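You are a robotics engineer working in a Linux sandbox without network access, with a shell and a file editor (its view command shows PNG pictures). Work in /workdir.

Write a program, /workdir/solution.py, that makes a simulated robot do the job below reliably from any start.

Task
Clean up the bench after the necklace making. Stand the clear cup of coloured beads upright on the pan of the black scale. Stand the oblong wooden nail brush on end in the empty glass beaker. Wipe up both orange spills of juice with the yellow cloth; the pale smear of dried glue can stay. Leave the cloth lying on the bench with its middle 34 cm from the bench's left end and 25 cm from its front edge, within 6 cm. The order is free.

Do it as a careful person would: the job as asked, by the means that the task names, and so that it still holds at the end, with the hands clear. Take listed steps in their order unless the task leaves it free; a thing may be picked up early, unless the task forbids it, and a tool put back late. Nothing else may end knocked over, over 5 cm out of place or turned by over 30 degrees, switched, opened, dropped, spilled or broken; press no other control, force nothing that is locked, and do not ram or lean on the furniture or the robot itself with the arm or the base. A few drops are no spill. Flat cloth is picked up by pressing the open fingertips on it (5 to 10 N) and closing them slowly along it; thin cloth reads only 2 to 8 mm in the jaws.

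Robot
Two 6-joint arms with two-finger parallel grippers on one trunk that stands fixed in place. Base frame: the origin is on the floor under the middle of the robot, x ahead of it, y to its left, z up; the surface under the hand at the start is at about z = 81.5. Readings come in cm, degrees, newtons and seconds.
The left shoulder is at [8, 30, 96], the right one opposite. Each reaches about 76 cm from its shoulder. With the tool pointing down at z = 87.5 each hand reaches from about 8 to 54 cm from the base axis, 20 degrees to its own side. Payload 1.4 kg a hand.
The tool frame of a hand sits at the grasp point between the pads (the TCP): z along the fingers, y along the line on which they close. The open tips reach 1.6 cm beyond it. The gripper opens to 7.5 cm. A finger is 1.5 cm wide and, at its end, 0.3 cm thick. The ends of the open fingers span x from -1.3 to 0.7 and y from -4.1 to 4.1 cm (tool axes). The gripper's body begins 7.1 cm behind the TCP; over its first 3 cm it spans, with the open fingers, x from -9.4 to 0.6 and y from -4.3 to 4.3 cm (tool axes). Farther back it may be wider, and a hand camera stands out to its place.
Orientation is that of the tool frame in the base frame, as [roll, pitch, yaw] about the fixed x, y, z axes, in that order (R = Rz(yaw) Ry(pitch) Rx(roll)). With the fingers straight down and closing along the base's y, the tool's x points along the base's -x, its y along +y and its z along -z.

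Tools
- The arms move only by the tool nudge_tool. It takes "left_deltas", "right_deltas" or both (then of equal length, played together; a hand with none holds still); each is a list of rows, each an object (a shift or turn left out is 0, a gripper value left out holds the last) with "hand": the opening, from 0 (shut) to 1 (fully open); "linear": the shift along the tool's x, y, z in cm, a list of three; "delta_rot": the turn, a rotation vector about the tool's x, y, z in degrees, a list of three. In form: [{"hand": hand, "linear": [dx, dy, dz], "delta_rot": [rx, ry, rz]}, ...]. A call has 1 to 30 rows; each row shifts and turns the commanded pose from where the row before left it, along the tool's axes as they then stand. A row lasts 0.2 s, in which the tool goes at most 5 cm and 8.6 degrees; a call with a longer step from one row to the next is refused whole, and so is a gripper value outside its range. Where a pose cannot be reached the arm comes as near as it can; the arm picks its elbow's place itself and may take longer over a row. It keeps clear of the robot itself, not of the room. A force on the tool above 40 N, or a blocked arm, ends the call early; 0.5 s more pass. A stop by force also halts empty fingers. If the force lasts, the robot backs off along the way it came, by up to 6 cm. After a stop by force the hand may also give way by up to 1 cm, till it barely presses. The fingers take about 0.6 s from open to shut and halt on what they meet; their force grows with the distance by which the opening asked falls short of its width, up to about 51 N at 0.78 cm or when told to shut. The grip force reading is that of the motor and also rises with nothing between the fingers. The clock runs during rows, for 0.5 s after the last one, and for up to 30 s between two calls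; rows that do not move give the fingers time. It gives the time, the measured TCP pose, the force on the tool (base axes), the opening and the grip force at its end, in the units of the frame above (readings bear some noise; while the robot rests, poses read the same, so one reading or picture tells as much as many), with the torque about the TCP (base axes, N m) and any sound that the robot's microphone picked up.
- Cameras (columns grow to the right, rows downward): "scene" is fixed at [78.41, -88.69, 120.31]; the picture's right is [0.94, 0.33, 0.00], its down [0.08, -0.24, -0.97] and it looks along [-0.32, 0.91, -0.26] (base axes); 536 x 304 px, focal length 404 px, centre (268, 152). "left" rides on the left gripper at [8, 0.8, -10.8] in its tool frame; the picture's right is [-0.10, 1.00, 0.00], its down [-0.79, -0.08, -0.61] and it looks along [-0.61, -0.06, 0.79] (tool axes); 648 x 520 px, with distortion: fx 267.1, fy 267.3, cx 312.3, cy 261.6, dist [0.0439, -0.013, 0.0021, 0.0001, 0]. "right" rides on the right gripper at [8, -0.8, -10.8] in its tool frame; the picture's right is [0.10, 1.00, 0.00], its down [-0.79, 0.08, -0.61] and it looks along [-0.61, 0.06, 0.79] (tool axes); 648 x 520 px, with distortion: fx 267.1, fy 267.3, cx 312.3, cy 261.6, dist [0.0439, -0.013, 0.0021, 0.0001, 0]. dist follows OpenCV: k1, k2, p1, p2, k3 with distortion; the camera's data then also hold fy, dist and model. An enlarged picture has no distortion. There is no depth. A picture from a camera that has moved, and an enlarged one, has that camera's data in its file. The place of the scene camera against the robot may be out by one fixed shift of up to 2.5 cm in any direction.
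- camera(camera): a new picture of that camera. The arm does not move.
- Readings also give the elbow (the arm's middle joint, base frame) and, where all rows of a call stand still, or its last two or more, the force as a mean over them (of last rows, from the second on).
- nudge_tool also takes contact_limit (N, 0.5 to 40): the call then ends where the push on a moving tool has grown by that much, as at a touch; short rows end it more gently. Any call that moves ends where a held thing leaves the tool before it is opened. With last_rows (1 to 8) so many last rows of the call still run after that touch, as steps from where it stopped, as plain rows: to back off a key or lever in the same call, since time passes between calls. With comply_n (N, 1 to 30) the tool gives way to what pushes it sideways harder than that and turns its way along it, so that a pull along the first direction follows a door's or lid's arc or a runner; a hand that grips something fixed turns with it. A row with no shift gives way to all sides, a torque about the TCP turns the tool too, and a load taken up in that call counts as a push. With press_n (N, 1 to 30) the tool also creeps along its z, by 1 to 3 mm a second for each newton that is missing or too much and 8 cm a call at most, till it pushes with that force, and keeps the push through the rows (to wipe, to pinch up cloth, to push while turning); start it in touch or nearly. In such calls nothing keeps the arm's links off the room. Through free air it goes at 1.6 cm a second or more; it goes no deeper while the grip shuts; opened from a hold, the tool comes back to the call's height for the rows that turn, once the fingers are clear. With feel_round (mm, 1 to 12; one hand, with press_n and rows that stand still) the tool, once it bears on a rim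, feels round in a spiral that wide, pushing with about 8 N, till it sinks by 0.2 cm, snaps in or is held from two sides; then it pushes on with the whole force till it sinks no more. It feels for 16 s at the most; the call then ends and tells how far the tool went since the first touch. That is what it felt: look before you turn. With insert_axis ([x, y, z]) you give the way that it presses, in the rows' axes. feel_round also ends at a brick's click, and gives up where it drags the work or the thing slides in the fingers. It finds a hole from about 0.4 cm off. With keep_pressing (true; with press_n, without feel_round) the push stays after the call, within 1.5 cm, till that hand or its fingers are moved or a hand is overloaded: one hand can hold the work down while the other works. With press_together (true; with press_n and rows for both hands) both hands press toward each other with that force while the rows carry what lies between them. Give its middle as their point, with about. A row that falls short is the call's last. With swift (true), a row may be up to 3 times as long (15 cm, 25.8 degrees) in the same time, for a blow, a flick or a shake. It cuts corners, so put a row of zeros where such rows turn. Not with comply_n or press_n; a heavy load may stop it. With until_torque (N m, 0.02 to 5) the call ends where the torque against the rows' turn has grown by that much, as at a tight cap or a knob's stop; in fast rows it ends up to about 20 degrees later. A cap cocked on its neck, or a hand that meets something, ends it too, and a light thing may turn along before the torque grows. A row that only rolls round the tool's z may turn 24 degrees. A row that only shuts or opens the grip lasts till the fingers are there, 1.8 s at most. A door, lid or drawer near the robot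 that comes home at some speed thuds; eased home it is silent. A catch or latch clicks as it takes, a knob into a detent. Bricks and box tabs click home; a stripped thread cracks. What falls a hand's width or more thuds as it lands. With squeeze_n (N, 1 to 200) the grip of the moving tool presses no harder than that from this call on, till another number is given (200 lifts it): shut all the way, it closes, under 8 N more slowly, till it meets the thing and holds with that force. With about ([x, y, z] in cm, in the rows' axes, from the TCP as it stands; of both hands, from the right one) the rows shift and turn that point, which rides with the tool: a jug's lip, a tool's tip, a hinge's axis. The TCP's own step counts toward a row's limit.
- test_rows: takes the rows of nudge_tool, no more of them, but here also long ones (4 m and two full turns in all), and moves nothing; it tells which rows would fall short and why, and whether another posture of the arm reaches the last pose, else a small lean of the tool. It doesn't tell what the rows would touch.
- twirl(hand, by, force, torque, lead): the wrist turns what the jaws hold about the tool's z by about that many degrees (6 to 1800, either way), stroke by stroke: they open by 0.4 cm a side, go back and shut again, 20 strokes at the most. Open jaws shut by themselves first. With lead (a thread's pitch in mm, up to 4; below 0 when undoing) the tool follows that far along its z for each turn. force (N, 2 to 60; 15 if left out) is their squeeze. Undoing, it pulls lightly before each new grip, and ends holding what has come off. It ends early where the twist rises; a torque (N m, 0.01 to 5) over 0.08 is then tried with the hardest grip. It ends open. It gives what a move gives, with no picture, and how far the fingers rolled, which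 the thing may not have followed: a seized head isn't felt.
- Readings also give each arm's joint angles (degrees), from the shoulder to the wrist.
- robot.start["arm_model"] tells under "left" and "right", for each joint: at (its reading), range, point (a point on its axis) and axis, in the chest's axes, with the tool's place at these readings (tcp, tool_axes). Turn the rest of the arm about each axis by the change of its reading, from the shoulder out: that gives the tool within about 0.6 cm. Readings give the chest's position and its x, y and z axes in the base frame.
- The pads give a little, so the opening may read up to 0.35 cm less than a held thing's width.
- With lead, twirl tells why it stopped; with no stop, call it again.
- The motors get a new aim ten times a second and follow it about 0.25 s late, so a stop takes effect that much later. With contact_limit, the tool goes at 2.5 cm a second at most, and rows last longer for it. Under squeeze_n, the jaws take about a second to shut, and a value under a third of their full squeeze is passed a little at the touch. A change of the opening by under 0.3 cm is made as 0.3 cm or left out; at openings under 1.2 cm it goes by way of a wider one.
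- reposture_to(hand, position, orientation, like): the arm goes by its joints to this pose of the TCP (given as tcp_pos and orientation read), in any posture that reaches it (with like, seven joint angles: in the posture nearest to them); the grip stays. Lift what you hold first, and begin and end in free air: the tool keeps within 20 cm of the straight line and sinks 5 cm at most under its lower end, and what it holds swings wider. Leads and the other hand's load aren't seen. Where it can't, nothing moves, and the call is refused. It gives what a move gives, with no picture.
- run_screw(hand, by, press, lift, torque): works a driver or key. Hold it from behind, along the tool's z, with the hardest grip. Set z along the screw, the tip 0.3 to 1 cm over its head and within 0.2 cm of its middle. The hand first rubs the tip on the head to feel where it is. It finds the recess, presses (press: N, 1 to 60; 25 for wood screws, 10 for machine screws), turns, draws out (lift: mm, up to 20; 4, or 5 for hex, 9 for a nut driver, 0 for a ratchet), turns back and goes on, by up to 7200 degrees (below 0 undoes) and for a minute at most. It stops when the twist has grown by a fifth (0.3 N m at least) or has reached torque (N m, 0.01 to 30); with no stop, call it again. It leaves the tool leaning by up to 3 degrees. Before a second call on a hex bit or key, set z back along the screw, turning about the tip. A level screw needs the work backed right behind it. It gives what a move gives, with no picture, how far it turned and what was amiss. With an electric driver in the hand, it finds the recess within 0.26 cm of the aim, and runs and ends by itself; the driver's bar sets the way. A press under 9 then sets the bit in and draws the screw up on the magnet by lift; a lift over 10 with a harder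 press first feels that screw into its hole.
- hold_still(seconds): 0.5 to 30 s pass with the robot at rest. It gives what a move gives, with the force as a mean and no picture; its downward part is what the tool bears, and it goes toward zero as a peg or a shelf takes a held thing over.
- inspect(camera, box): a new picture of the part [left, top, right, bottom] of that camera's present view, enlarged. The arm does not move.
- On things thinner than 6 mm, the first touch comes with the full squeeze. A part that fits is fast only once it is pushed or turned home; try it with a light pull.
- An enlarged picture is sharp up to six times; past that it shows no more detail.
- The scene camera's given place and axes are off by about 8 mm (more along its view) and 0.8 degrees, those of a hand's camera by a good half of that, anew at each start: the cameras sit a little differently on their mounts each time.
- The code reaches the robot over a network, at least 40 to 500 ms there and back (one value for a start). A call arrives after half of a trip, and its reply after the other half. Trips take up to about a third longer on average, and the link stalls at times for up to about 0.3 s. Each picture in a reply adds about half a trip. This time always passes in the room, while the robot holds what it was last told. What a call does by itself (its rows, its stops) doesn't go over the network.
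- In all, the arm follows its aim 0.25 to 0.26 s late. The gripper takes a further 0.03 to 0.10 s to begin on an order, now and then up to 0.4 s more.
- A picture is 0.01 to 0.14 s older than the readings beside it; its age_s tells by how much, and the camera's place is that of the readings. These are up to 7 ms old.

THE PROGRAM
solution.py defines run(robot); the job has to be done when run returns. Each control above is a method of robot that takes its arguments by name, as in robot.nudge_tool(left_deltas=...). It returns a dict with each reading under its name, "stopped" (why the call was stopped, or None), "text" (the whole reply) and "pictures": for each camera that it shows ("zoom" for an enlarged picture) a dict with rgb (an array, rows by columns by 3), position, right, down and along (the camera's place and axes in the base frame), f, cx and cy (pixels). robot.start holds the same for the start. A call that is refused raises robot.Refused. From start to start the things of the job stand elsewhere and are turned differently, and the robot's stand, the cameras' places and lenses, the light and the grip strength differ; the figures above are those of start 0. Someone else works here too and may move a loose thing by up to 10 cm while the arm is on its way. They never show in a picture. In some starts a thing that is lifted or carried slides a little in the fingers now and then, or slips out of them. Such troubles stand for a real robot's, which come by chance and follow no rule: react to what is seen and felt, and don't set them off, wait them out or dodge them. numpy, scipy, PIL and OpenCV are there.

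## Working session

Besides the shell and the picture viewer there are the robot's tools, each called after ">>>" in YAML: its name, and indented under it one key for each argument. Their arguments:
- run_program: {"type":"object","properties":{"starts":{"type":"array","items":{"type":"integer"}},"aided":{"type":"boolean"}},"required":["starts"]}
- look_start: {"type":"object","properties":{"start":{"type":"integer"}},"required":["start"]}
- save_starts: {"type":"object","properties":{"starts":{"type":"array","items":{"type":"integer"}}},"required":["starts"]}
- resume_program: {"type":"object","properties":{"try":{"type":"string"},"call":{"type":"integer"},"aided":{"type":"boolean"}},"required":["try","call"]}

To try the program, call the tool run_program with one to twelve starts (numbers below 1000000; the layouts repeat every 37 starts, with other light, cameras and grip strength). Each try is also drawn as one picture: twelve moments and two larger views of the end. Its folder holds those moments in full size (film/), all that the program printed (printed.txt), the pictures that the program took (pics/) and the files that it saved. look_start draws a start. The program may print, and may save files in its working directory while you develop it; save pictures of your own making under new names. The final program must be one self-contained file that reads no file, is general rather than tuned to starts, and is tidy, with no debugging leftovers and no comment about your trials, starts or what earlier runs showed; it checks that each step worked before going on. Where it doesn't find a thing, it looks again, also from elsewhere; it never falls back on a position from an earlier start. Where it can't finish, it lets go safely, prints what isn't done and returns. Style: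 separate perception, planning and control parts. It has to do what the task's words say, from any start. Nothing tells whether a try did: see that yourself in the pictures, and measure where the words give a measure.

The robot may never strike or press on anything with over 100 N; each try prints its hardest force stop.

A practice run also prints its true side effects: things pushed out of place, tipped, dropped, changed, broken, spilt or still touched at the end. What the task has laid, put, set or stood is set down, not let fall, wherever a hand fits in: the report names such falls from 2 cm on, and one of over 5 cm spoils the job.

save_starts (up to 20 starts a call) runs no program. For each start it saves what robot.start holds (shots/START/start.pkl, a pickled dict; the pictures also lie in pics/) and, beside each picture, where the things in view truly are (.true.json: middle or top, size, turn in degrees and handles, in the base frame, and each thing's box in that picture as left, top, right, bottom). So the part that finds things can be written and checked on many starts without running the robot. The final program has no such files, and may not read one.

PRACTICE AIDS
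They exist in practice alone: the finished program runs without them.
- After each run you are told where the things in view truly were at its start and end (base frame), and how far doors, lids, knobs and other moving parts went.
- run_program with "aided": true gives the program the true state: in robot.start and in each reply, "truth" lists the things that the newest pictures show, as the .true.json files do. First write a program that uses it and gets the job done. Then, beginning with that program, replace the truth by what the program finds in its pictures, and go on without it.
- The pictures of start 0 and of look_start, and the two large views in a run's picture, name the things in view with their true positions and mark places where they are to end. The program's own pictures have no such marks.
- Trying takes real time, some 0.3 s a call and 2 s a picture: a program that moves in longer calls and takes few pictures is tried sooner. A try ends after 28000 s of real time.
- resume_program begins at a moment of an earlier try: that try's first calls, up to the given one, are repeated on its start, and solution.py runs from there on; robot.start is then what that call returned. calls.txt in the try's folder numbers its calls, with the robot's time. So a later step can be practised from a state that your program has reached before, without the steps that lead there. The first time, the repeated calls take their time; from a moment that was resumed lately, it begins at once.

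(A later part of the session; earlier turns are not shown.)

```bash
cd /workdir && cat src/p3_planning.py
```

```text
# ======================================================================================
# Planning: obstacles, routes and grasps
# ======================================================================================

@dataclass
class Prism:
    """An upright obstacle: a rectangle widened by `radius`."""

    pose: Pose
    top: float
    radius: float = 0.0
    half: tuple = (0.0, 0.0)

    def distance(self, points):
        """Negative for points within it."""
        def from_corner(a, b):
            return np.hypot(np.maximum(a, 0), np.maximum(b, 0)) + np.minimum(np.maximum(a, b), 0)

        local = np.abs(self.pose.local(points)[..., :2]) - self.half
        return from_corner(from_corner(local[..., 0], local[..., 1]) - self.radius, points[..., 2] - self.top)


def upright(point):
    return Pose(np.asarray(point, float), np.eye(3))


CUP_TAPER = (CUP_RIM_RADIUS - CUP_FOOT_RADIUS) / CUP_HEIGHT
ROBOT_PLATE = Prism(upright([0, 0, 0]), 88.7, half=(15.6, 45))
BENCH_TOP = Prism(upright([0, 0, 0]), BENCH_Z - 0.3, half=(100, 150))   # a touch does no harm
ANYTHING_ON_BENCH = Prism(upright([0, 0, 0]), BENCH_Z + BEAKER_HEIGHT + 1, half=(100, 150))
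CLOTH_CELL, JUICE_CELL = 0.3, 0.15   # the spacing of the points that stand for them
LAST_DROPS = 0.3                     # square cm of juice that count as wiped
CLOTH_TOLERANCE = 3.5


@dataclass
class Scene:
    """What is known of the bench. A thing is None while its place is unknown."""

    corner: np.ndarray = None   # front left corner of the bench top
    scale: Pose = None
    cup: np.ndarray = None      # middle of its foot
    beaker: np.ndarray = None   # middle of its rim
    brush: Pose = None          # while it lies on the bench
    brush_in_beaker: bool = False
    stamp: Pose = None
    cloth: np.ndarray = None    # points that it covers
    spills: np.ndarray = None   # points that the puddles covered at first
    juice: np.ndarray = None    # points that have not been seen clean since
    bare: cKDTree = None        # points of the bench with nothing on them

    def obstacles(self, *ignore):
        found = {"plate": ROBOT_PLATE, "bench": BENCH_TOP}
        if self.scale is not None:
            found["scale"] = Prism(self.scale, BENCH_Z + SCALE_HEIGHT + 0.2,
                                   half=(SCALE_LENGTH / 2, SCALE_WIDTH / 2))
        if self.cup is not None:
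            found["cup"] = Prism(upright(self.cup), self.cup[2] + CUP_HEIGHT, CUP_RIM_RADIUS)
        if self.beaker is not None:
            found["beaker"] = Prism(upright(self.beaker), self.beaker[2] + 0.6, BEAKER_RADIUS)
        if self.brush is not None:
            across = on_bench([*self.brush.p[:2], bearing(grasp_frame(self.brush, 0).R[:, 1])])
            found["brush"] = Prism(across, self.brush.apply(BRUSH_BODY)[:, 2].max() + 0.2,
                                   half=np.abs(across.local(self.brush.apply(BRUSH_BODY))).max(axis=0)[:2])
        if self.stamp is not None:
            found["stamp foot"] = Prism(self.stamp, BENCH_Z + STAMP_FOOT[2],
                                        half=np.array(STAMP_FOOT[:2]) / 2)
            found["stamp knob"] = Prism(self.stamp, BENCH_Z + STAMP_HEIGHT, STAMP_KNOB_RADIUS)
        return [prism for name, prism in found.items() if name not in ignore]

    def brush_parts(self):
        if self.brush_in_beaker:
            return [self.beaker + np.concatenate([circle(BEAKER_RADIUS, z) for z in (0.6, -BEAKER_HEIGHT)])]
        return [] if self.brush is None else [self.brush.apply(BRUSH_BODY)]

    def cup_parts(self):
        return [] if self.cup is None else [self.cup + CUP_POINTS]

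    def stamp_parts(self):
        if self.stamp is None:
            return []
        half = np.array(STAMP_FOOT) * [0.5, 0.5, 0] + 0.4
        return [self.stamp.apply(box_corners(-half, half + STAMP_FOOT[2] * Z)),
                self.stamp.apply(box_corners((-2, -2, 0), (2, 2, STAMP_HEIGHT + 0.4)))]

    def cloth_goal(self):
        return self.corner + [CLOTH_FROM_FRONT, -CLOTH_FROM_LEFT, 0]

    def cup_is_on_pan(self):
        if self.scale is None or self.cup is None:
            return False
        offset = self.scale.local(self.cup)[:2] - [PAN_OFFSET, 0]
        return np.abs(offset).max() < PAN_WIDTH / 2 - CUP_FOOT_RADIUS

    def juice_is_gone(self):
        return self.juice is not None and len(self.juice) * JUICE_CELL ** 2 < LAST_DROPS

    def beaker_is_on_juice(self):
        return self.beaker is not None and level_distance(self.juice, self.beaker).min() < BEAKER_RADIUS + 1.8

    def cloth_is_in_place(self):
        return (self.cloth is not None
                and level_distance(self.cloth.mean(axis=0), self.cloth_goal()) < CLOTH_TOLERANCE)


def hand_spheres(opening):
    """Spheres (x, y, z, radius) in the tool frame that stand for the fingers, body and camera."""
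    spheres = [(8.7, 0, -11.8, 2.7), (4.5, 0, -12, 1.6), (1, 0, -12, 1.6), (-4.4, 0, -12.5, 3.2)]
    spheres += [(x, y, z, 0.3) for x in np.linspace(-9.2, 0.5, 5) for y in (-4.1, -2, 0, 2, 4.1)
                for z in (-6.5, -9.8)]
    for z in (1.6, 1.0, 0.4, -0.2, -0.8, -1.4, -2.0, -2.8, -3.7, -4.8, -6.5):
        back = np.interp(-z, (-1.6, 2, 3.7, 4.8), (-0.7, -3.9, -6.5, -9.6))
        thick = np.interp(-z, (-1.6, 1, 4.8), (0.3, 0.8, 2.3))
        spheres += [(x, side * (opening / 2 + out), z, 0) for x in np.linspace(0.55, back, 5)
                    for side in (-1, 1) for out in (0, thick)]
    return np.array(spheres, float)


def clearance(model, q, opening, obstacles, load=None):
    """For each posture, the gap from the arm, with the points `load` in its hand, to each obstacle."""
    elbow, joint, wrist, tcp, axes = model.chain(q + model.offset)
    local = hand_spheres(opening)
    if load is not None:
        local = np.concatenate([local, np.insert(load, 3, 0, axis=1)])
    points = model.drift + np.concatenate(
        [tcp[:, None] + local[:, :3] @ axes.transpose(0, 2, 1),
         np.stack([wrist, joint, (2 * joint + elbow) / 3], axis=1)], axis=1)
    columns = [Prism(upright(model.base), 102, 6.0), Prism(upright(model.base * [1, -1, 1]), 126, 8.0)]
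    gaps = np.stack([obstacle.distance(points) for obstacle in obstacles + columns], axis=1)
    return (gaps - np.append(local[:, 3], [4.0, 4.0, 3.5])).min(axis=2)


def comfort(model, poses, opening, obstacles, load=None, gap=1.0):
    """How well the arm takes each pose of a stack: below 0 not at all, 1 well, 1.5 at the most."""
    q = model.joints_for(poses)
    score = np.minimum((model.slack(q) - 2) / 8, 1.5)
    for part in np.array_split(np.flatnonzero(score > 0), 1 + len(q) // 400):
        room = clearance(model, q[part], opening, obstacles, load).min(axis=1)
        score[part] = np.minimum(score[part], room / gap - 0.1)
    return score


def choices(*options):
    """Every combination of the options, as one flat array for each."""
    return [column.ravel() for column in np.meshgrid(*options, indexing="ij")]


def joint_line(a, b, step=3.0):
    return np.linspace(a, b, int(np.abs(b - a).max() / step) + 2)


def straight_line(model, a, b):
    """The joints along a straight move of the tool."""
    return np.array([model.joints_for(pose) for pose in [a] + a.line_to(b, 1.0, 3.0)])


def is_clear(model, path, ends, opening, obstacles, load):
    """Whether a path keeps its distance. Near its given ends it may be as close as they are."""
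    if model.slack(path).min() < min(0.5, model.slack(ends).min() - 0.1):
        return False
    at_ends = clearance(model, ends, opening, obstacles, load)
    away = np.linalg.norm(model.true_pose(path).p[:, None] - model.true_pose(ends).p, axis=-1)
    needed = np.minimum((at_ends - 0.3 + 0.12 * away[..., None]).min(axis=1), 1.8)
    return bool((clearance(model, path, opening, obstacles, load) >= needed).all())


def plan_route(model, start, goal, opening, obstacles, load=None):
    """Legs of joint postures from start to goal, by way of higher postures where needed."""
    ends = np.array([start, goal])
    nodes = list(ends)
    for q in ends:
        nodes += [model.joints_for(model.true_pose(q).shifted(lift * Z)) for lift in (4, 8, 12)]
        nodes += [np.array([q[0], *high, 90, q[5] / 2]) for high in ((5, 85, 80), (15, 65, 72))]
    nodes = [q for i, q in enumerate(nodes) if i < 2 or model.slack(q) > 2]
    queue, done = [(0.0, [0])], set()
    while queue:
        cost, trail = heapq.heappop(queue)
        legs = [joint_line(nodes[a], nodes[b]) for a, b in zip(trail, trail[1:])]
        if trail[-1] in done or legs and not is_clear(model, legs[-1], ends, opening, obstacles, load):
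            continue
        if trail[-1] == 1:
            return legs
        done.add(trail[-1])
        for i in set(range(len(nodes))) - done:
            effort = np.linalg.norm((nodes[i] - nodes[trail[-1]]) * [1, 1, 1, 0.6, 0.4, 0.2])
            heapq.heappush(queue, (cost + effort + 10, trail + [i]))
    raise Trouble("no free route for the arm")


def plan_level_route(model, start, goal, opening, obstacles, load):
    """Legs between two tool poses that keep the load level: up, across, round obstacles, down."""
    ends = np.array([model.joints_for(start), model.joints_for(goal)])
    aside = unit(np.cross(Z, goal.p - start.p + 1e-3 * X))
    halfway = start.R @ Rotation.from_rotvec(start.turn_to(goal) / 2, degrees=True).as_matrix()
    options = sorted(zip(*choices((1.5, 4, 7, 10), (0, -5, 5, -10, 10, -16, 16), (0.5, 0.2))),
                     key=lambda option: 2 * option[0] + abs(option[1]))
    for lift, detour, share in options:
        z = max(start.p[2], goal.p[2]) + lift
        middle = Pose(at_height(start.p + share * (goal.p - start.p) + detour * aside, z), halfway)
        stops = [start, Pose(at_height(start.p, z), start.R), *[middle] * bool(detour),
                 Pose(at_height(goal.p, z), goal.R), goal]
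        legs = [straight_line(model, a, b) for a, b in zip(stops, stops[1:])]
        if is_clear(model, np.concatenate(legs), ends, opening, obstacles, load):
            return legs
    return None


def plan_look(eyes, points, obstacles):
    """The arm and tool pose whose camera shows most of the points, from near and steeply above.

    `eyes` holds one earlier picture from each open hand, which tells what its camera can see.
    """
    middle, plans = at_height(points.mean(axis=0), BENCH_Z), []
    for eye in eyes:
        turn, tilt, back, height = choices(np.arange(-60, 61, 20), np.arange(-12, 49, 10),
                                           (0, 5, 10, 15, 20), (22, 26, 30, 34))
        yaw = bearing(middle - eye.model.base) + turn
        axes = tool_axes(yaw, tilt)
        poses = Pose(middle - back[:, None] * heading(yaw) + np.outer(height, Z) - axes @ eye.mount.p, axes)
        shown = eye.sees(eye.tool.apply((points - poses.p[:, None]) @ axes)).mean(axis=1)
        score = 6 * shown + 20 * height / (height ** 2 + back ** 2) - np.abs(turn) / 600
        score[comfort(eye.model, poses, FULL_OPENING, obstacles, gap=3) < 0.3] = 0
        plans.append((score.max(), eye.model.side, poses[score.argmax()]))
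    score, side, pose = max(plans, key=lambda plan: plan[0])
    if score < 3:
        raise Trouble("no arm can look at that place")
    return side, pose


APPROACH = 9.0   # a grasp is neared from this far


@dataclass
class Transfer:
    """How one arm takes a thing and where it puts it. `held` is the thing's pose in the tool frame."""

    side: str
    opening: float
    pick: Pose
    place: Pose
    held: Pose
    score: float
    approach: float = APPROACH


def standoff(poses, distance):
    """Away from a grasp: back along fingers that slant from the camera, else straight up."""
    away = np.where(poses.R[..., 2:, 0] < 0, -poses.R[..., 2], Z)
    return poses.shifted(distance * away)


def approach_comfort(model, poses, opening, obstacles, gap, approach=APPROACH):
    return np.min([comfort(model, standoff(poses, back), opening, obstacles, gap=gap)
                   for back in (0, 3, approach)], axis=0)


CUP_POINTS = np.concatenate([circle(CUP_FOOT_RADIUS + CUP_TAPER * z, z, 14)
                             for z in np.linspace(0, CUP_HEIGHT, 4)])


def rim_grasp(wall, tilt):
    """The tool in the cup's frame, pinching its left (+1) or right (-1) wall flat from above."""
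    depth, axes = 2.3, tool_axes(0, tilt)
    tips = axes @ np.array([0.5, 0, 1.6]), axes @ np.array([-0.7, 0, 1.6])
    lowest = np.minimum(tips[0][:, 2], tips[1][:, 2])
    back = tips[0][:, 0] - (lowest + depth - tips[0][:, 2]) * np.tan(np.radians(tilt))
    front = tips[1][:, 0] + depth * np.tan(np.radians(np.maximum(42 - tilt, 0)))
    rim = Pose(np.outer(wall * (CUP_RIM_RADIUS - 0.2), Y) + CUP_HEIGHT * Z,
               rot(X, -wall * np.degrees(np.arctan(CUP_TAPER))))
    return rim.times(Pose(np.outer(-(back + front) / 2, X) - np.outer(lowest + depth, Z), axes))


def plan_cup(models, scene):
    """The best way to pinch the cup's rim and stand it on the pan with one tilt of the hand."""
    opening, plans = 3.8, []
    wall, tilt = choices((-1, 1), np.arange(10, 56, 5.0))
    grasps = rim_grasp(wall, tilt)
    for model in models:
        grasp, turn = choices(np.arange(len(wall)), np.arange(-75, 76, 15.0))
        picks = Pose(scene.cup, rot(Z, bearing(scene.cup - model.base) + turn)).times(grasps[grasp])
        taking = np.minimum(
            approach_comfort(model, picks, opening, scene.obstacles("cup"), 1.5),
            comfort(model, picks.shifted(4 * Z), opening, scene.obstacles("cup"), gap=1.5))
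        taking = (taking - np.abs(turn) / 300).reshape(len(wall), -1)
        grasp, turn, short = choices(np.arange(len(wall)), np.arange(-30, 31, 10.0), (0.3, 1.2, 2.0))
        pan = scene.scale.apply([PAN_OFFSET, 0, SCALE_HEIGHT])
        spots = pan - np.outer(short, heading(bearing(pan - model.base)))
        places = Pose(spots, rot(Z, bearing(pan - model.base) + turn)).times(grasps[grasp])
        putting = np.min([comfort(model, places.shifted(lift * Z), opening, scene.obstacles("cup"))
                          for lift in (0, 4)], axis=0)
        putting = (putting - np.abs(turn) / 300 - short / 3).reshape(len(wall), -1)
        for k in range(len(wall)):
            place = places[k * putting.shape[1] + putting[k].argmax()]
            plans += [Transfer(model.side, opening, picks[k * taking.shape[1] + i], place, grasps[k].inverse(),
                               min(taking[k, i], putting[k].max() + 0.5) - tilt[k] / 100)
                      for i in np.argsort(-taking[k])[:3]
                      if taking[k, i] > 0 and putting[k].max() > -0.5]
    for plan in sorted(plans, key=lambda plan: -plan.score)[:25]:
        model = next(model for model in models if model.side == plan.side)
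        if plan_level_route(model, plan.pick.shifted(Z), plan.place.shifted(1.5 * Z), 0.5,
                            scene.obstacles("cup"), plan.held.apply(CUP_POINTS)):
            return plan
    raise Trouble("no way to carry the cup to the scale")


BRUSH_POINTS = np.concatenate([BRUSH_BODY[:16] * [scale, 1, flip] for scale in (1, 0.4) for flip in (1, -1)])
GRIP_FROM_END, GRIP_ABOVE_MIDDLE = 1.5, 0.5
BRUSH_RELEASE = 4.3   # the opening that lets the brush go inside the beaker


def stands(brush):
    return np.all(brush.R[..., 2, 0] > 0.7)


def grasp_frame(brush, flips):
    """The brush's frame, with z up if it lies: as it is (0), or for a grasp from the other side (1)."""
    turns = 180 * np.asarray(flips)
    if stands(brush):
        return Pose(brush.p, brush.R @ rot(X, turns))
    return Pose(brush.p, rot(Z, bearing(brush.R[..., 0]) + turns))


def end_grasp(tilt):
    """The tool in the brush's frame, on its +x end and slanted towards the other end."""
    return Pose(np.array([BRUSH_LENGTH / 2 - GRIP_FROM_END, 0, GRIP_ABOVE_MIDDLE]), tool_axes(0, -tilt))


def hanging_in_beaker(beaker, yaw, lean, held):
    """The tool's pose when the held brush hangs as deep in the beaker as the fingers allow.

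    `lean` is the brush's angle from upright; its middle is in the middle of the beaker.
    """
    down = -held.R[..., 0]
    axes = tool_axes(yaw, np.degrees(np.arctan2(down[..., 0], down[..., 2])) - lean)
    middle = (axes @ held.p[..., None])[..., 0]
    fingers = hand_spheres(BRUSH_RELEASE)[:, :3] @ np.swapaxes(axes, -1, -2)
    over_rim = np.abs(level_distance(fingers, middle[..., None, :]) - BEAKER_RADIUS) < 0.55
    z = np.maximum(beaker[2] - np.where(over_rim, fingers[..., 2], 1.0).min(axis=-1),
                   beaker[2] - BEAKER_HEIGHT + 0.4 + BRUSH_LENGTH / 2 - middle[..., 2])
    return Pose((beaker - middle) * [1, 1, 0] + z[..., None] * Z, axes)


def hover_over_beaker(place, held, height=BRUSH_LENGTH + 0.5):
    return place.shifted(height * (place.R @ held.R)[..., 0])


def peek_at_beaker(model, beaker, yaw, lean, held):
    """The brush high, slanted and beside the beaker, so that the camera has the whole rim in view."""
    axes = hanging_in_beaker(beaker, yaw, lean + 15, held).R
    beside = beaker + rot(Z, yaw) @ [-3, 7.3 * model.sign, 2.6]
    return Pose(beside - axes @ held.apply(-BRUSH_LENGTH / 2 * X), axes)


def plan_insertion(model, scene, held):
    """The best yaw and lean in which an arm lowers the held brush into the beaker, and its score."""
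    turn, lean = choices(np.arange(-90, 91, 7.5), (0.0, 3.0, 6.0, 9.0))
    yaw = bearing(scene.beaker - model.base) + turn
    places = hanging_in_beaker(scene.beaker, yaw, lean, held)
    others = scene.obstacles("brush", "beaker")
    stops = (peek_at_beaker(model, scene.beaker, yaw, lean, held), hover_over_beaker(places, held),
             places, places.backed(6))
    score = np.min([comfort(model, poses, BRUSH_RELEASE, others, gap=1.5) for poses in stops], axis=0)
    best = np.argmax(np.where(score > 0, score - lean / 12 - np.abs(turn) / 200, score - 9))
    return yaw[best], lean[best], score[best] - lean[best] / 20


def end_grasp_options(models, scene, brushes):
    """For each arm, end and slant: the scores of a stack of brush poses, and how it is done."""
    obstacles = scene.obstacles("brush")
    tilts, approach = ((60, 70, 50, 80, 40), 5.0) if stands(brushes) else ((25, 30, 20, 15), APPROACH)
    for model, tilt in [(model, tilt) for model in models for tilt in tilts]:
        held = end_grasp(tilt).inverse()
        yaw, lean, putting = plan_insertion(model, scene, held)
        if putting < 0.1:
            continue
        place = hanging_in_beaker(scene.beaker, yaw, lean, held)
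        for end, opening in [(end, opening) for end in (0, 1) for opening in (6.2, 5.2)]:
            picks = grasp_frame(brushes, end).times(end_grasp(tilt))
            taking = np.minimum(approach_comfort(model, picks, opening, obstacles, 0.5, approach),
                                comfort(model, picks.shifted(4 * Z), opening, obstacles, gap=0.5))
            score = np.minimum(np.minimum(taking, putting), 1.1) - 0.15 * (opening < 6) - abs(tilt - tilts[0] - 2) / 50
            yield Transfer(model.side, opening, picks, place, held, score, approach)


def plan_brush(models, scene):
    """The way to take the brush by one end and lower it into the beaker, or None."""
    best = max(end_grasp_options(models, scene, scene.brush[None]),
               key=lambda plan: plan.score[0], default=None)
    if best is None or best.score[0] < (-0.3 if stands(scene.brush) else 0.35):
        return None
    return replace(best, pick=best.pick[0], score=best.score[0])


def plan_brush_turn(models, scene):
    """The way to lay the brush down anew, so that an arm can then take it by one end."""
    if stands(scene.brush):
        raise Trouble("no way to take the standing brush")
    x, y, yaw = choices(np.arange(26, 51, 4.0), np.arange(-42, 63, 4.0), np.arange(0, 180, 22.5))
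    spots = Pose(np.stack([x, y, np.full(len(x), scene.brush.p[2])], axis=1), rot(Z, yaw))
    footprint = np.array([(a, b, 0) for a in np.linspace(-6, 6, 7) for b in (-3, 0, 3)])
    corners = spots.p[:, None] + footprint @ spots.R.transpose(0, 2, 1)
    own = (np.abs(grasp_frame(scene.brush, 0).local(corners)[..., :2]) < [7.5, 5]).all(axis=-1)
    on_top = (corners[..., 0] > scene.corner[0] + 2) & (corners[..., 1] < scene.corner[1] - 2)
    spots = spots[(((scene.bare.query(corners[..., :2])[0] < 0.6) | own) & on_top).all(axis=1)]
    later = np.max([np.full(len(spots.p), -1.0)]
                   + [plan.score for plan in end_grasp_options(models, scene, spots)], axis=0)
    spots, later = spots[later > 0.4], later[later > 0.4]
    obstacles, plans = scene.obstacles("brush"), []
    for model, end, tilt, opening in [(model, end, tilt, opening) for model in models for end in (0, 1)
                                      for tilt in (0, 15, 30) for opening in (6.2, 5.2)]:
        grasp = Pose(GRIP_ABOVE_MIDDLE * Z, tool_axes(0, tilt))
        pick = grasp_frame(scene.brush, [end]).times(grasp)
        taking = approach_comfort(model, pick, opening, obstacles, 0.5)[0] - 0.15 * (opening < 6)
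        for flip in (0, 1) if taking > 0 and len(later) else ():
            places = grasp_frame(spots, flip).times(grasp)
            score = (np.minimum(approach_comfort(model, places, 5.2, obstacles, 0.5), later).clip(-9, 1.2)
                     + taking - level_distance(spots.p, scene.brush.p) / 60 - tilt / 200)
            score[model.slack(model.joints_for(places)) < 4] = -9
            plans.append(Transfer(model.side, opening, pick[0], places[score.argmax()],
                                  grasp.inverse(), score.max()))
    best = max(plans, key=lambda plan: plan.score, default=None)
    if best is None or best.score < -1:
        raise Trouble("no way to take the brush")
    return best


PUSH_OPENING, PINCH_OPENING = 4.0, 5.0


def plan_push(models, scene):
    """The arm and the two tool poses that slide the beaker's foot a little way off the juice."""
    way, length = choices(np.arange(0, 360, 15.0), np.arange(2.0, 9.0, 0.5))
    ahead, foot = heading(way), at_height(scene.beaker, BENCH_Z + 1)
    feet, others = foot + length[:, None] * ahead, scene.obstacles("beaker")
    gap = cKDTree(scene.juice).query(feet)[0] - BEAKER_RADIUS
    room = np.min([prism.distance(feet) for prism in scene.obstacles("beaker", "bench")]
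                  + [cKDTree(scene.cloth).query(feet)[0], feet[:, 0] - scene.corner[0]], axis=0)
    cost = np.maximum(3.5 - gap, 0) + 3 * np.maximum(length - 4.5, 0) + length / 10
    cost[(gap < 2) | (room < BEAKER_RADIUS + 1)] = np.inf
    cradle = Pose(foot + 2.2 * Z - (BEAKER_RADIUS + 0.35) * ahead, tool_axes(way + 180, -15))
    starts, ends = cradle.shifted(-1.5 * ahead), cradle.shifted(length[:, None] * ahead)
    ease = np.array([np.minimum(approach_comfort(model, starts, PUSH_OPENING, scene.obstacles(), 1.0),
                                approach_comfort(model, ends, PUSH_OPENING, others, 1.0)) for model in models])
    costs = np.where(ease > 0.3, cost - ease, np.inf)
    arm, best = np.unravel_index(costs.argmin(), costs.shape)
    if not np.isfinite(costs.min()):
        raise Trouble("no arm can slide the beaker off the juice")
    return models[arm].side, starts[best], ends[best]


def on_tips(point, axes):
    """The tool with the lowest corner of its fingertips at a point."""
    corners = np.array([(0.55, 0, 1.6), (-0.7, 0, 1.6)]) @ np.swapaxes(axes, -1, -2)
    return Pose(point - corners.mean(axis=-2) * [1, 1, 0] - corners[..., 2:].min(axis=-2) * Z, axes)


def leading_spot(cloth, towards):
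    """A spot well within the cloth, on the side from which it is pulled towards a point."""
    around = cKDTree(cloth).query_ball_point(cloth, 3.5, return_length=True)
    within = cloth[around > 0.97 * around.max()]
    middle = cloth.mean(axis=0)
    ahead, aside, _ = ((within - middle) @ rot(Z, bearing(towards - middle))).T
    return within[np.argmax(ahead - np.abs(aside))]


def wiping_way(scene):
    """Fingertip points that pull the cloth to and fro over the juice, then back to its place.

    Spread out, it takes all the juice in one long stroke and is folded over on the way back.
    Once folded, it takes one patch at a time.
    """
    juice, spread = scene.juice, len(scene.cloth) * CLOTH_CELL ** 2 > 350
    if not spread:
        densest = juice[cKDTree(juice).query_ball_point(juice, 2.0, return_length=True).argmax()]
        juice = juice[level_distance(juice, densest) < 4]
    low, high = juice.min(axis=0), juice.max(axis=0)
    lane = (low[1] + high[1]) / 2
    nearest = max(low[0] - (7.5 if spread else 4.5), scene.corner[0] + 3.5)
    stroke = [np.array([x, lane + 2 * (-1) ** k, BENCH_Z + 0.6])
              for k, x in enumerate(np.arange(max(high[0], nearest + 2) + 1, nearest, -1.7))]
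    end, lift = scene.cloth_goal() + (3.5 if spread else 1) * X, (6 if spread else 3) * Z
    back = np.linspace(at_height([stroke[-1][0] + 5, lane], BENCH_Z), end - 5 * X, 4) + lift
    way = np.array([*stroke, *back, end + 1.2 * Z])
    if scene.beaker is not None:
        outward = unit((way - scene.beaker) * [1, 1, 0])
        way += outward * np.maximum(BEAKER_RADIUS + 3.5 - level_distance(way, scene.beaker), 0)[:, None]
    return [leading_spot(scene.cloth, at_height([low[0], lane], BENCH_Z)), *way]


def laying_way(scene):
    """Fingertip points that pull the cloth's middle to its place."""
    shift = scene.cloth_goal() - scene.cloth.mean(axis=0)
    spot = leading_spot(scene.cloth, scene.cloth_goal())
    return [spot, *np.linspace(spot + Z, spot + shift + unit(shift) + Z, 4)]


def plan_drag(models, scene, way):
    """The arm and tool poses that take the fingertips along a way, from a pinch at its start.

    The hand's attitude is the cheapest sequence: clear of things, steep, and changing little.
    """
    obstacles = scene.obstacles("bench")
    yaw, tilt = choices(np.arange(-90, 91, 15.0), np.arange(0, 46, 5.0))
    axes = tool_axes(yaw, tilt)
    change = ((yaw[:, None] - yaw) / 25) ** 2 + ((tilt[:, None] - tilt) / 20) ** 2
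    plans = []
    for model in models:
        total, trails = (tilt / 12) ** 3 + np.abs(yaw) / 60, np.zeros((len(yaw), 0), int)
        for k, point in enumerate(way):
            poses = on_tips(point, axes)
            ease = (comfort(model, poses, 1.0, obstacles, gap=1.5) if 0 < k < len(way) - 1
                    else approach_comfort(model, poses, PINCH_OPENING, obstacles, 1.5))
            before = (total + change).argmin(axis=1) if k else np.arange(len(yaw))
            total = (total[before] + change[np.arange(len(yaw)), before] + tilt / 300
                     + np.where(ease > 0.1, 2 * np.maximum(1.1 - ease, 0), np.inf))
            trails = np.column_stack([trails[before], np.arange(len(yaw))])
        plans.append((total.min(), model.side,
                      [on_tips(point, axes[i]) for point, i in zip(way, trails[total.argmin()])]))
    cost, side, poses = min(plans, key=lambda plan: plan[0])
    if not np.isfinite(cost):
        raise Trouble("no arm can pull the cloth that way")
    return side, poses
```

```bash
cd /workdir && cat dev/endv.py && cat dev/tr.py && ls runs | tail -12; ls
```

```text
"""endv.py RUN... : top view of the spills' place from the last survey (best views), contrast raised"""
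import sys,warnings; sys.path.insert(0,'/workdir/dev'); warnings.simplefilter('ignore')
from load import *
S=parts(); ims=[]
for a in sys.argv[1:]:
    run,*c=a.split(':'); n=int(run.split('start')[1]); M=V=A=vs=v=None; M,V=calibrated(S,run,keep=lambda i,k:i==int(c[0]) if c else i>k-36); sh=shift(n); A=sorted(V['left']+V['right'],key=lambda v:v.call)
    vs=[v for v in A if v.call==int(c[0])] if c else A[-17:]
    g=S.Grid(np.array([20,-12])+sh[:2],np.array([60,26])+sh[:2],.125); P=g.points(81.5)
    v=max(vs,key=lambda v:v.sees(P[::8,::8]).mean()+.3*v.sees(P[80:145,80:240][::4,::4]).mean()-np.linalg.norm(v.camera.p-np.array([36,8,81.5])-sh)/150)
    im=(S.sample(v.balanced,v.project(P))*190).clip(0,255).astype(np.uint8)[::-1,::-1,::-1].copy()
    for p,r in (((34.1,15),2.8),((34.1,2),2.8),((45,6),6)): cv2.circle(im,(int((26-p[1])*8),int((60-p[0])*8)),int(r*8+8*(r<3)),(255,0,0),1)
    cv2.putText(im,f'{run[4:]}:{v.call}',(4,14),0,.5,(0,0,255),1); ims.append(im)
while len(ims)%4 and len(ims)>4: ims.append(np.zeros_like(ims[0]))
cv2.imwrite('/workdir/view/a.png',np.vstack([np.hstack(ims[i:i+4]) for i in range(0,len(ims),4)]))
"""tr.py RUN a b : readings of the moving arm for calls a..b"""
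import sys; sys.path.insert(0,'/workdir/dev')
from load import *
L=load(sys.argv[1],int(sys.argv[3])+1,False)
for i in range(int(sys.argv[2]),len(L)):
    n,k,r=L[i]
    if n!='nudge_tool': print(i,n); continue
    s='left' if 'left_deltas' in k else 'right'; rows=k[s+'_deltas']
    from scipy.spatial.transform import Rotation as R
    A=R.from_euler('xyz',r[s+'_orientation'],degrees=True).as_matrix()
    d=A@np.sum([x.get('linear',[0,0,0]) for x in rows],axis=0)
    print(i,s[0],'%.0fs'%r['time'],len(rows),'cmd',d.round(1),'tcp',np.round(r[s+'_tcp_pos'],1),'tilt %.0f'%np.degrees(np.arccos(-A[2,2])),'F',r[s+'_wrist_force'],'w',r[s+'_gripper_width'],r[s+'_grasp_force'],{a:b for a,b in k.items() if 'deltas' not in a} or '',(r['stopped'] or '')[:60])
018_start15
018_start35
018_start36
018_start47
018_start60
018_start69
019_start69
020_start27
020_start32
020_start38
020_start60
020_start69
__pycache__
dev
pics
runs
shots
solution.py
src
start0
view
```

```bash
cd /workdir && cat src/p2b_finders.py
```

```text
# ======================================================================================
# Perception: finding the things
# ======================================================================================

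def band(value, low, high, soft):
    return ramp(value, low - soft, low) * ramp(value, high + soft, high)


def is_bench(view):
    return ramp(view.saturation, 0.16, 0.10) * ramp(view.value, 0.5, 0.65)


def is_orange(view):
    """The colour shared by the juice and the wooden things."""
    return band(view.hue, 16, 32, 5) * ramp(view.saturation, 0.16, 0.34) * ramp(view.value, 0.1, 0.25)


def is_wood(view):
    """For close views, where pale bristles show beside the wood."""
    return band(view.hue, 16, 32, 5) * ramp(view.saturation, 0.25, 0.45) * ramp(view.value, 0.08, 0.2)


def is_juice(view):
    """Plywood and dried glue are yellower than this."""
    return is_orange(view) * ramp(view.hue, 34.5, 31.5)


def is_cloth(view):
    """Yellow where it is dry, and a deeper orange than the juice where it is wet."""
    return np.maximum(band(view.hue, 37, 52, 5) * ramp(view.saturation, 0.35, 0.55),
                      band(view.hue, 24, 40, 4) * ramp(view.saturation, 0.55, 0.65))


def is_black(view):
    return ramp(view.value, 0.72, 0.52) * ramp(view.saturation * view.value, 0.16, 0.10)


def is_bead(hue):
    def feature(view):
        return (band((view.hue - hue + 180) % 360, 167, 193, 8)
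                * ramp(view.saturation, 0.17, 0.33) * ramp(view.value, 0.1, 0.2))
    return feature


def log_value(view):
    return np.log(view.value + 0.1)


def is_dark_line(view):
    return (ramp(cv2.morphologyEx(log_value(view), cv2.MORPH_BLACKHAT, disc(4)), 0.12, 0.45)
            * ramp(cv2.blur(view.saturation * view.value, (7, 7)), 0.3, 0.15))


def top_view(views, feature, grid, z):
    """A feature's mean over the views at the height z, near views counting more, and its weight."""
    points = grid.points(z)
    total, weight = np.zeros((2, *grid.shape), np.float32)
    for view in views:
        pixels = view.project(points)
        share = sample(view.free, pixels) * 900 / np.sum((points - view.camera.p) ** 2, axis=-1)
        total += share * sample(feature(view), pixels)
        weight += share
    return total / (weight + 1e-3), weight


def local_mean(image, kernel):
    kernel = kernel.astype(np.float32)
    return cv2.filter2D(image, -1, kernel / kernel.sum(), borderType=cv2.BORDER_CONSTANT)


def peaks(score, grid, z, count, apart):
    """The places of the highest scores, with their cells, best first."""
    score, points = score.copy(), grid.points(z)
    for _ in range(count):
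        cell = np.unravel_index(score.argmax(), score.shape)
        yield points[cell], cell
        score[level_distance(points, points[cell]) < apart] = -np.inf


def rectangles(image, grid, length, width, count):
    """Where a rectangle best fills the image's bright parts: (x, y, heading) and the score."""
    headings, scores = np.arange(0, 180, 10), []
    for angle in headings:
        local = np.abs(grid.offsets(0.6 * length + 3) @ rot(Z, angle)[:2, :2])
        beyond = np.maximum(local[..., 0] - length / 2, local[..., 1] - width / 2)
        scores.append(local_mean(image, beyond < -0.2)
                      - 0.6 * local_mean(image, (beyond > 0.8) & (beyond < 2.2)))
    best, which = np.max(scores, axis=0), np.argmax(scores, axis=0)
    return [(np.array([*point[:2], headings[which[cell]]]), best[cell])
            for point, cell in peaks(best, grid, 0, count, width)]


def circle(radius, z=0.0, count=36):
    return radius * heading(np.arange(count) * 360 / count) + z * Z


def rounded_block(length, width, bottom, top, corner, edge):
    """Surface points of a block with rounded upright corners and rounded top and bottom edges."""
    around = heading(np.arange(16) * 22.5 + 11.25)
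    centres = np.sign(around) * [length / 2 - corner, width / 2 - corner, 0]
    levels = [(edge, bottom), (0.3 * edge, bottom + 0.3 * edge), (0, bottom + edge),
              (0, top - edge), (0.3 * edge, top - 0.3 * edge), (edge, top)]
    return np.concatenate([centres + (corner - inset) * around + z * Z for inset, z in levels])


def falling_edge(profile):
    return profile[:, :-6] - profile[:, 6:]


def any_edge(profile):
    return 4 * np.abs(falling_edge(profile))


def dark_line(profile):
    wide = np.pad(profile, ((0, 0), (5, 5)), mode="edge")
    return 2.5 * (np.minimum(wide[:, :-16], wide[:, 16:]) - wide[:, 8:-8])


OUTLINE_SAMPLES = 80


def fit_outline(view, parts, guess, spread, feature, response):
    """Moves convex parts till their outlines lie on the edges in a picture.

    `parts(values)` gives their points. Returns the values, the share of the outline in view that
    found an edge, and the share of it that was in view.
    """
    image, values = feature(view), np.array(guess, float)
    for reach in (1.1, 0.7, 0.45, 0.3):
        matches = [match_outline(view, image, points, reach, response) for points in parts(values)]
        weights = np.concatenate([match[-1] for match in matches])
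        if weights.sum() < 8:
            return values, 0.0, 0.0

        def errors(trial):
            return np.concatenate([np.sum((view.project(blend @ points) - targets) * normals, axis=1)
                                   for points, (blend, targets, normals, _) in zip(parts(trial), matches)])

        noise = 0.6 + 4 * reach
        values = least_squares(lambda trial: np.append(
            weights * np.arcsinh(errors(trial) / noise * 2), (trial - guess) / spread),
            values, x_scale=spread, max_nfev=8).x
    found = weights * (np.abs(errors(values)) < 2.0)
    return values, found.mean(), len(found) / OUTLINE_SAMPLES / len(matches)


def match_outline(view, image, points, reach, response):
    """For spots along a convex part's outline, the strongest edge within `reach` cm across it."""
    pixels = view.project(points)
    hull = cv2.convexHull(pixels.astype(np.float32), returnPoints=False)[:, 0]
    sides = pixels[np.roll(hull, -1)] - pixels[hull]
    run = np.append(0, np.cumsum(np.linalg.norm(sides, axis=1) + 1e-6))
    position = np.interp(np.linspace(0, run[-1], OUTLINE_SAMPLES, endpoint=False), run,
                         np.arange(len(run)))
    side, part = position.astype(int), (position % 1)[:, None]
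    pick = np.eye(len(points))
    blend = (1 - part) * pick[hull[side]] + part * pick[np.roll(hull, -1)[side]]
    spots, normals = view.project(blend @ points), unit(sides[side, ::-1] * [1, -1] + 1e-9)
    width = max(reach * view.matrix[0, 0] / np.linalg.norm(points.mean(axis=0) - view.camera.p), 2.5)
    steps = np.arange(-int(2 * width) - 3, int(2 * width) + 4) / 2
    across = spots[:, None] + steps[:, None] * normals[:, None]
    strength = response(sample(image, across))
    best = (strength * np.exp(-0.5 * (steps[3:-3] / width) ** 2)).argmax(axis=1)
    targets = spots + steps[3 + best, None] * normals
    weights = ramp(strength[np.arange(len(best)), best], 0.1, 0.4)
    seen = sample(view.free, across).min(axis=1) > 0.5
    return blend[seen], targets[seen], normals[seen], weights[seen]


def on_bench(values):
    """The pose of a thing from x, y, heading and, if given, a rise over the bench's given height."""
    rise = values[3] if len(values) > 3 else 0.0
    return Pose(at_height(values, BENCH_Z + rise), rot(Z, values[2]))


def clearest(views, point, reach, count=3):
    """The views that show the surroundings of a point largest and least hidden."""
    around = point + np.concatenate([circle(reach, count=12), circle(reach / 2, count=6)])
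    return sorted(views, key=lambda view: -view.sees(around).mean() ** 3
                  / np.linalg.norm(point - view.camera.p))[:count]


def find_bench(views, grid):
    """The x of the bench's front edge and the y of its left end."""
    bare, weight = top_view(views, is_bench, grid, BENCH_Z)
    seen = (weight > 0.05).astype(np.float32)

    def step(rows, axis, sense):
        profile = (bare * seen)[rows].sum(axis=1 - axis) / (seen[rows].sum(axis=1 - axis) + 5)
        known = seen[rows].sum(axis=1 - axis) > 10
        cells = int(3 / grid.cell)
        ahead = np.convolve(profile, np.repeat([sense, -sense], cells) / cells, "same")
        ahead *= np.convolve(known, np.ones(2 * cells), "same") == 2 * cells
        strong = np.flatnonzero(ahead > max(0.35, 0.6 * ahead.max()))
        if not len(strong):
            return None
        outermost = strong[0] if sense > 0 else strong[-1]
        near = np.arange(len(ahead))[max(outermost - cells, 0):outermost + cells]
        return near[ahead[near].argmax()] - 0.5

    front = step(slice(None), 0, 1)
    if front is None:
        return None
    left = step(slice(int(front + 1 / grid.cell), int(front + 30 / grid.cell)), 1, -1)
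    return None if left is None else grid.place([front, left], BENCH_Z)


def find_scale(views, grid):
    """The pose of the scale; its x runs along the long side, away from the display."""
    black, _ = top_view(views, is_black, grid, BENCH_Z + SCALE_HEIGHT)
    (guess, score), = rectangles(black, grid, SCALE_LENGTH, SCALE_WIDTH, 1)
    if score < 0.5:
        return None
    body = rounded_block(SCALE_LENGTH, SCALE_WIDTH, 0, SCALE_HEIGHT, 1.5, 0.1)
    ends = [[(sign * x, y, 0) for x in (6.5, 7.5, 8.5, 9.5) for y in (-2, -1, 0, 1, 2)]
            for sign in (1, -1)]
    for view in clearest(views, on_bench(guess).p, 11):
        values, found, seen = fit_outline(view, lambda v: [on_bench(v).apply(body)], guess,
                                          np.array([1.0, 1.0, 6.0]), is_black, falling_edge)
        if found > 0.45 and seen > 0.5:
            ahead, behind = grid.read(black, on_bench(values).apply(ends)).mean(axis=1)
            return on_bench(values + [0, 0, 180 * (ahead < behind)])
    return None


def scale_is_at(view, scale):
    """Whether each side of the scale that is in view has black within it and none beyond."""
    half, black = np.array([SCALE_LENGTH, SCALE_WIDTH, 0]) / 2, is_black(view)
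    for outward in (X, Y, -X, -Y):
        side = half * (outward + np.outer(np.linspace(-0.8, 0.8, 17), np.cross(Z, outward)))
        pairs = scale.apply([side + step * outward + SCALE_HEIGHT * Z for step in (-2, 2)])
        within, beyond = sample(black, view.project(pairs))
        seen = view.sees(pairs).min(axis=0) > 0.5
        if seen.sum() > 5 and np.mean((within - beyond)[seen]) < 0.25:
            return False
    return True


def find_cup(views, grid, floor=BENCH_Z):
    """The middle of the cup's foot: where red, yellow and blue beads lie side by side."""
    level = floor + 0.7 * BEAD_LEVEL
    within = np.linalg.norm(grid.offsets(3), axis=-1) < 3
    colours = [top_view(views, is_bead(hue), grid, level)[0] for hue in (0, 48, 220)]
    score = np.cbrt(np.prod([local_mean(c, within).clip(0, 0.12) for c in colours], axis=0))
    (point, cell), = peaks(score, grid, level, 1, 0)
    if score[cell] < 0.055:
        return None
    points = grid.points(level)
    for _ in range(3):
        weight = np.sum(colours, axis=0) * (level_distance(points, point) < 4)
        point = np.tensordot(weight, points, 2) / weight.sum()
    rim = circle(CUP_RIM_RADIUS - 0.07, CUP_HEIGHT)
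    wall = np.concatenate([circle(CUP_FOOT_RADIUS, 0.1), rim])
    values, _, _ = fit_outline(
        clearest(views, point + 3 * Z, 4)[0],
        lambda v: [at_height(v, floor) + part for part in (wall, rim)],
        point[:2], np.array([0.3, 0.3]), log_value, any_edge)
    return at_height(values, floor)


BEAKER_RIM = circle(BEAKER_RADIUS - 0.03)


def find_beaker(views, grid, cup=None):
    """The middle of the beaker's dark rim. Its height is judged from its size in the picture."""
    beside = np.abs(np.linalg.norm(grid.offsets(5.5), axis=-1) - BEAKER_RADIUS)
    for z in BENCH_Z + BEAKER_HEIGHT + np.array([0, 1.2, -1.2]):
        dark = cv2.dilate(top_view(views, is_dark_line, grid, z)[0], disc(0.4 / grid.cell))
        score = local_mean(dark, beside < 0.25) - local_mean(dark, np.abs(beside - 1.4) < 0.3)
        if cup is not None:
            score[level_distance(grid.points(z), cup) < 4] = 0
        for point, _ in peaks(score, grid, z, 3, 2):
            for view in clearest(views, point, 4):
                middle, found, seen = fit_outline(view, lambda v: [v + BEAKER_RIM], point,
                                                  np.array([1.0, 1.0, 0.25]), log_value, dark_line)
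                if found > 0.4 and seen > 0.6 and np.linalg.norm(middle - point) < 2:
                    return middle
    return None


def beaker_is_at(view, beaker):
    """Whether the part of the rim that should be in view shows as a dark line."""
    *_, found = match_outline(view, log_value(view), beaker + BEAKER_RIM, 0.6, dark_line)
    print("rim share", found.mean(), len(found))
    return len(found) < 6 or found.mean() > 0.42


def shows_wood_in(views, beaker):
    """Whether the views agree that the end of something wooden stands within the beaker's rim."""
    grid = Grid.around(beaker, BEAKER_RADIUS, 0.2)
    wood, _ = top_view(clearest(views, beaker, 4, 4), is_orange, grid, beaker[2] - 0.8)
    end = local_mean(wood, np.linalg.norm(grid.offsets(0.8), axis=-1) < 0.8)
    print("wood in beaker", end[level_distance(grid.points(0), beaker) < BEAKER_RADIUS - 0.7].max())
    return end[level_distance(grid.points(0), beaker) < BEAKER_RADIUS - 0.7].max() > 0.7


BRUSH_WOOD = rounded_block(BRUSH_LENGTH, BRUSH_WIDTH, BRUSH_HEIGHT / 2 - BRUSH_BLOCK,
                           BRUSH_HEIGHT / 2, 1.3, 0.4)
BRUSH_BODY = rounded_block(BRUSH_LENGTH, BRUSH_WIDTH, -BRUSH_HEIGHT / 2, BRUSH_HEIGHT / 2, 1.3, 0.4)


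def find_lying_brush(views, grid):
    """The pose of the lying brush: its middle, with x along it and z out of its wooden back."""
    def lying(values, roll):
        return on_bench(values).times(Pose(BRUSH_HEIGHT / 2 * Z, rot(X, roll)))

    wood, _ = top_view(views, is_orange, grid, BENCH_Z + 2.2)
    guesses = [(guess, view) for guess, score in rectangles(wood, grid, BRUSH_LENGTH, BRUSH_WIDTH, 3)
               if score > 0.3 for view in clearest(views, lying(guess, 0).p, 6, 2)]
    best, best_share = None, 0.55
    for roll in (0, 90, -90, 180):
        for guess, view in guesses:
            values, found, seen = fit_outline(
                view, lambda v: [lying(v, roll).apply(BRUSH_WOOD)], np.append(guess, 0),
                np.array([1.0, 1.0, 15.0, 0.15]), is_orange, falling_edge)
            share = found * min(seen / 0.7, 1) - 0.1 * (roll != 0)
            if share > best_share and abs(values[3]) < 1.2:
                best, best_share = lying(values[:3], roll), share
        if best_share > 0.75:
            break
    return best


def wooden_columns(views, grid, levels, count):
    """Places where wood shows from every side within each (height, radius) of `levels`."""
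    score = np.mean([local_mean(top_view(views, is_orange, grid, BENCH_Z + z)[0],
                                np.linalg.norm(grid.offsets(radius), axis=-1) < radius)
                     for z, radius in levels], axis=0)
    return [point for point, cell in peaks(score, grid, BENCH_Z, count, 2.0) if score[cell] > 0.7]


def bare_back_share(views, brush):
    """How much more plain wood the views show on the brush's back than on its bristle side."""
    face = np.array([(x, y, 0) for x in np.linspace(-3.3, 3.3, 12) for y in (-0.7, 0, 0.7)])
    shares = []
    for sense, z in ((1, BRUSH_HEIGHT / 2), (-1, BRUSH_HEIGHT / 2 - BRUSH_BLOCK)):
        points = brush.apply(face + z * Z)
        weights = [view.sees(points) * max(sense * unit(brush.local(view.camera.p))[2], 0) ** 2 for view in views]
        wood = [sample(is_wood(view), view.project(points)) for view in views]
        shares.append((np.sum(np.multiply(weights, wood)) + 0.7) / (np.sum(weights) + 1))
    return shares[0] - shares[1]


def find_standing_brush(views, grid):
    """The pose of the brush, with x up, if it stands on end: upright or propped on its bristles."""
    def standing(values):
        x, y, yaw, lean, rise = values
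        axes = rot(Z, yaw) @ rot(Y, lean - 90)
        return Pose(np.array([x, y, BENCH_Z + 7 + rise]) - axes @ [2.2, 0, BRUSH_WOOD[:, 2].mean()], axes)

    fits = [fit_outline(view, lambda v: [standing(v).apply(BRUSH_WOOD)], np.array([*spot[:2], yaw, 15, 0]),
                        np.array([1.0, 1.0, 20.0, 8.0, 0.15]), is_orange, falling_edge)
            for spot in wooden_columns(views, grid, ((8.3, 0.8), (7, 0.8), (5.7, 0.8)), 3)
            for view in clearest(views, spot + 5 * Z, 4, 2) for yaw in range(0, 360, 60)]
    fits = [(found * min(seen / 0.7, 1), values) for values, found, seen in fits]
    share, values = max(fits, key=lambda fit: fit[0], default=(0, None))
    if share < 0.7:
        return None
    if values[3] / 25 + bare_back_share(views, standing(values)) < 0:
        values = values * [1, 1, 1, -1, 1] + [0, 0, 180, 0, 0]
    return standing(values)


def find_held_brush(view, expected, wood):
    """The pose in the tool frame that fits the points `wood`, near the expected one, or None."""
    grasp = expected.inverse()

    def held(values):
        return Pose(grasp.p + values[:3],
                    grasp.R @ Rotation.from_rotvec(values[3:], degrees=True).as_matrix()).inverse()

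    upward = grasp.R @ unit(view.tool.R[2] * [1, 0, 1])
    fits = [fit_outline(view, lambda v: [view.tool.apply(held(v).apply(wood))],
                        np.append(slide * upward, swing * Y),
                        np.array([0.5, 0.1, 0.5, 0.7, 5.0, 0.7]), is_wood, falling_edge)
            for swing in (0, 12, -12) for slide in (0, 1, 2)]
    shares = [found * min(seen / 0.4, 1) for _, found, seen in fits]
    first = next(i for i, share in enumerate(shares) if share > max(shares) - 0.06)
    return held(fits[first][0]) if shares[first] > 0.55 else None


def find_stamp(views, grid):
    """The pose of the stamp, which shows by its wooden knob."""
    knobs = wooden_columns(views, grid, ((6.3, 1.6), (4.8, 1.1), (3.3, 0.7)), 1)
    if not knobs:
        return None
    knob = knobs[0]
    near = Grid.around(knob, 8, 0.25)
    foot = cv2.erode(top_view(views, is_orange, near, BENCH_Z + STAMP_FOOT[2])[0], disc(1))
    headings = np.arange(0, 180, 15)
    spots = np.array([(x, y, 0) for x in (-2.6, -2, 2, 2.6) for y in (-0.8, 0, 0.8)])
    cover = [near.read(foot, knob + spots @ rot(Z, angle).T).mean() for angle in headings]
    return on_bench([*knob[:2], headings[np.argmax(cover)]])


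def patches(mask, grid):
    """The connected patches of a mask in a top view, as arrays of points, largest first."""
    count, labels = cv2.connectedComponents(mask.astype(np.uint8))
    return sorted((grid.place(np.argwhere(labels == k), BENCH_Z) for k in range(1, count)),
                  key=len, reverse=True)


def find_spills(views, grid):
    """The points of the two orange puddles. Unlike wood, they blur in a top view above the bench."""
    low, high = (top_view(views, is_juice, grid, BENCH_Z + z)[0] for z in (0, 2.5))
    flat = local_mean(low ** 3 - high ** 3, np.linalg.norm(grid.offsets(5), axis=-1) < 5)
    wide = cv2.morphologyEx((low > 0.55).astype(np.uint8), cv2.MORPH_OPEN, disc(1.3 / grid.cell))
    spills = sorted((patch for patch in patches(wide, grid) if 7 < len(patch) * grid.cell ** 2 < 45),
                    key=lambda patch: -grid.read(flat, patch).mean())
    print("puddles", [(patch.mean(0)[:2], round(len(patch) * grid.cell ** 2), round(float(grid.read(flat, patch).mean()), 3)) for patch in spills])
    return np.concatenate(spills[:2]) if len(spills) >= 2 else None


def find_cloth(views, grid):
    """The points of the bench that the cloth covers."""
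    cloth = (top_view(views, is_cloth, grid, BENCH_Z + 0.4)[0] > 0.5).astype(np.uint8)
    found = patches(cv2.morphologyEx(cloth, cv2.MORPH_CLOSE, disc(0.7 / grid.cell)), grid)
    return found[0] if found and len(found[0]) * grid.cell ** 2 > 60 else None


def warmth(view):
    red, _, blue = cv2.split(cv2.GaussianBlur(view.balanced, (0, 0), 0.7))
    return (red - blue) / (red + blue + 0.1)


def find_juice(view, grid, cloth, spills, earlier):
    """The points that show juice, and those of `earlier` that the cloth or anything else hides.

    Thin specks are as pale as the glue, but unlike it they lie wholly within the spills' outlines.
    """
    points = grid.points(BENCH_Z)
    (plain, weight), (tint, _) = (top_view([view], feature, grid, BENCH_Z) for feature in (is_juice, warmth))
    bare = (weight > 0.05) & (cKDTree(cloth).query(points, distance_upper_bound=1.2)[0] > 1.2)
    beyond = cKDTree(spills).query(points)[0]
    tint -= np.median(tint[bare])
    _, labels = cv2.connectedComponents((bare & (tint > 0.035)).astype(np.uint8))
    specks = (tint > 0.07) & ~np.isin(labels, labels[beyond > 1.5])
    hidden = grid.read(bare.astype(np.float32), earlier) < 0.5
    return np.concatenate([points[bare & (beyond < 1.0) & (specks | (plain > 0.4))], earlier[hidden]])
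```

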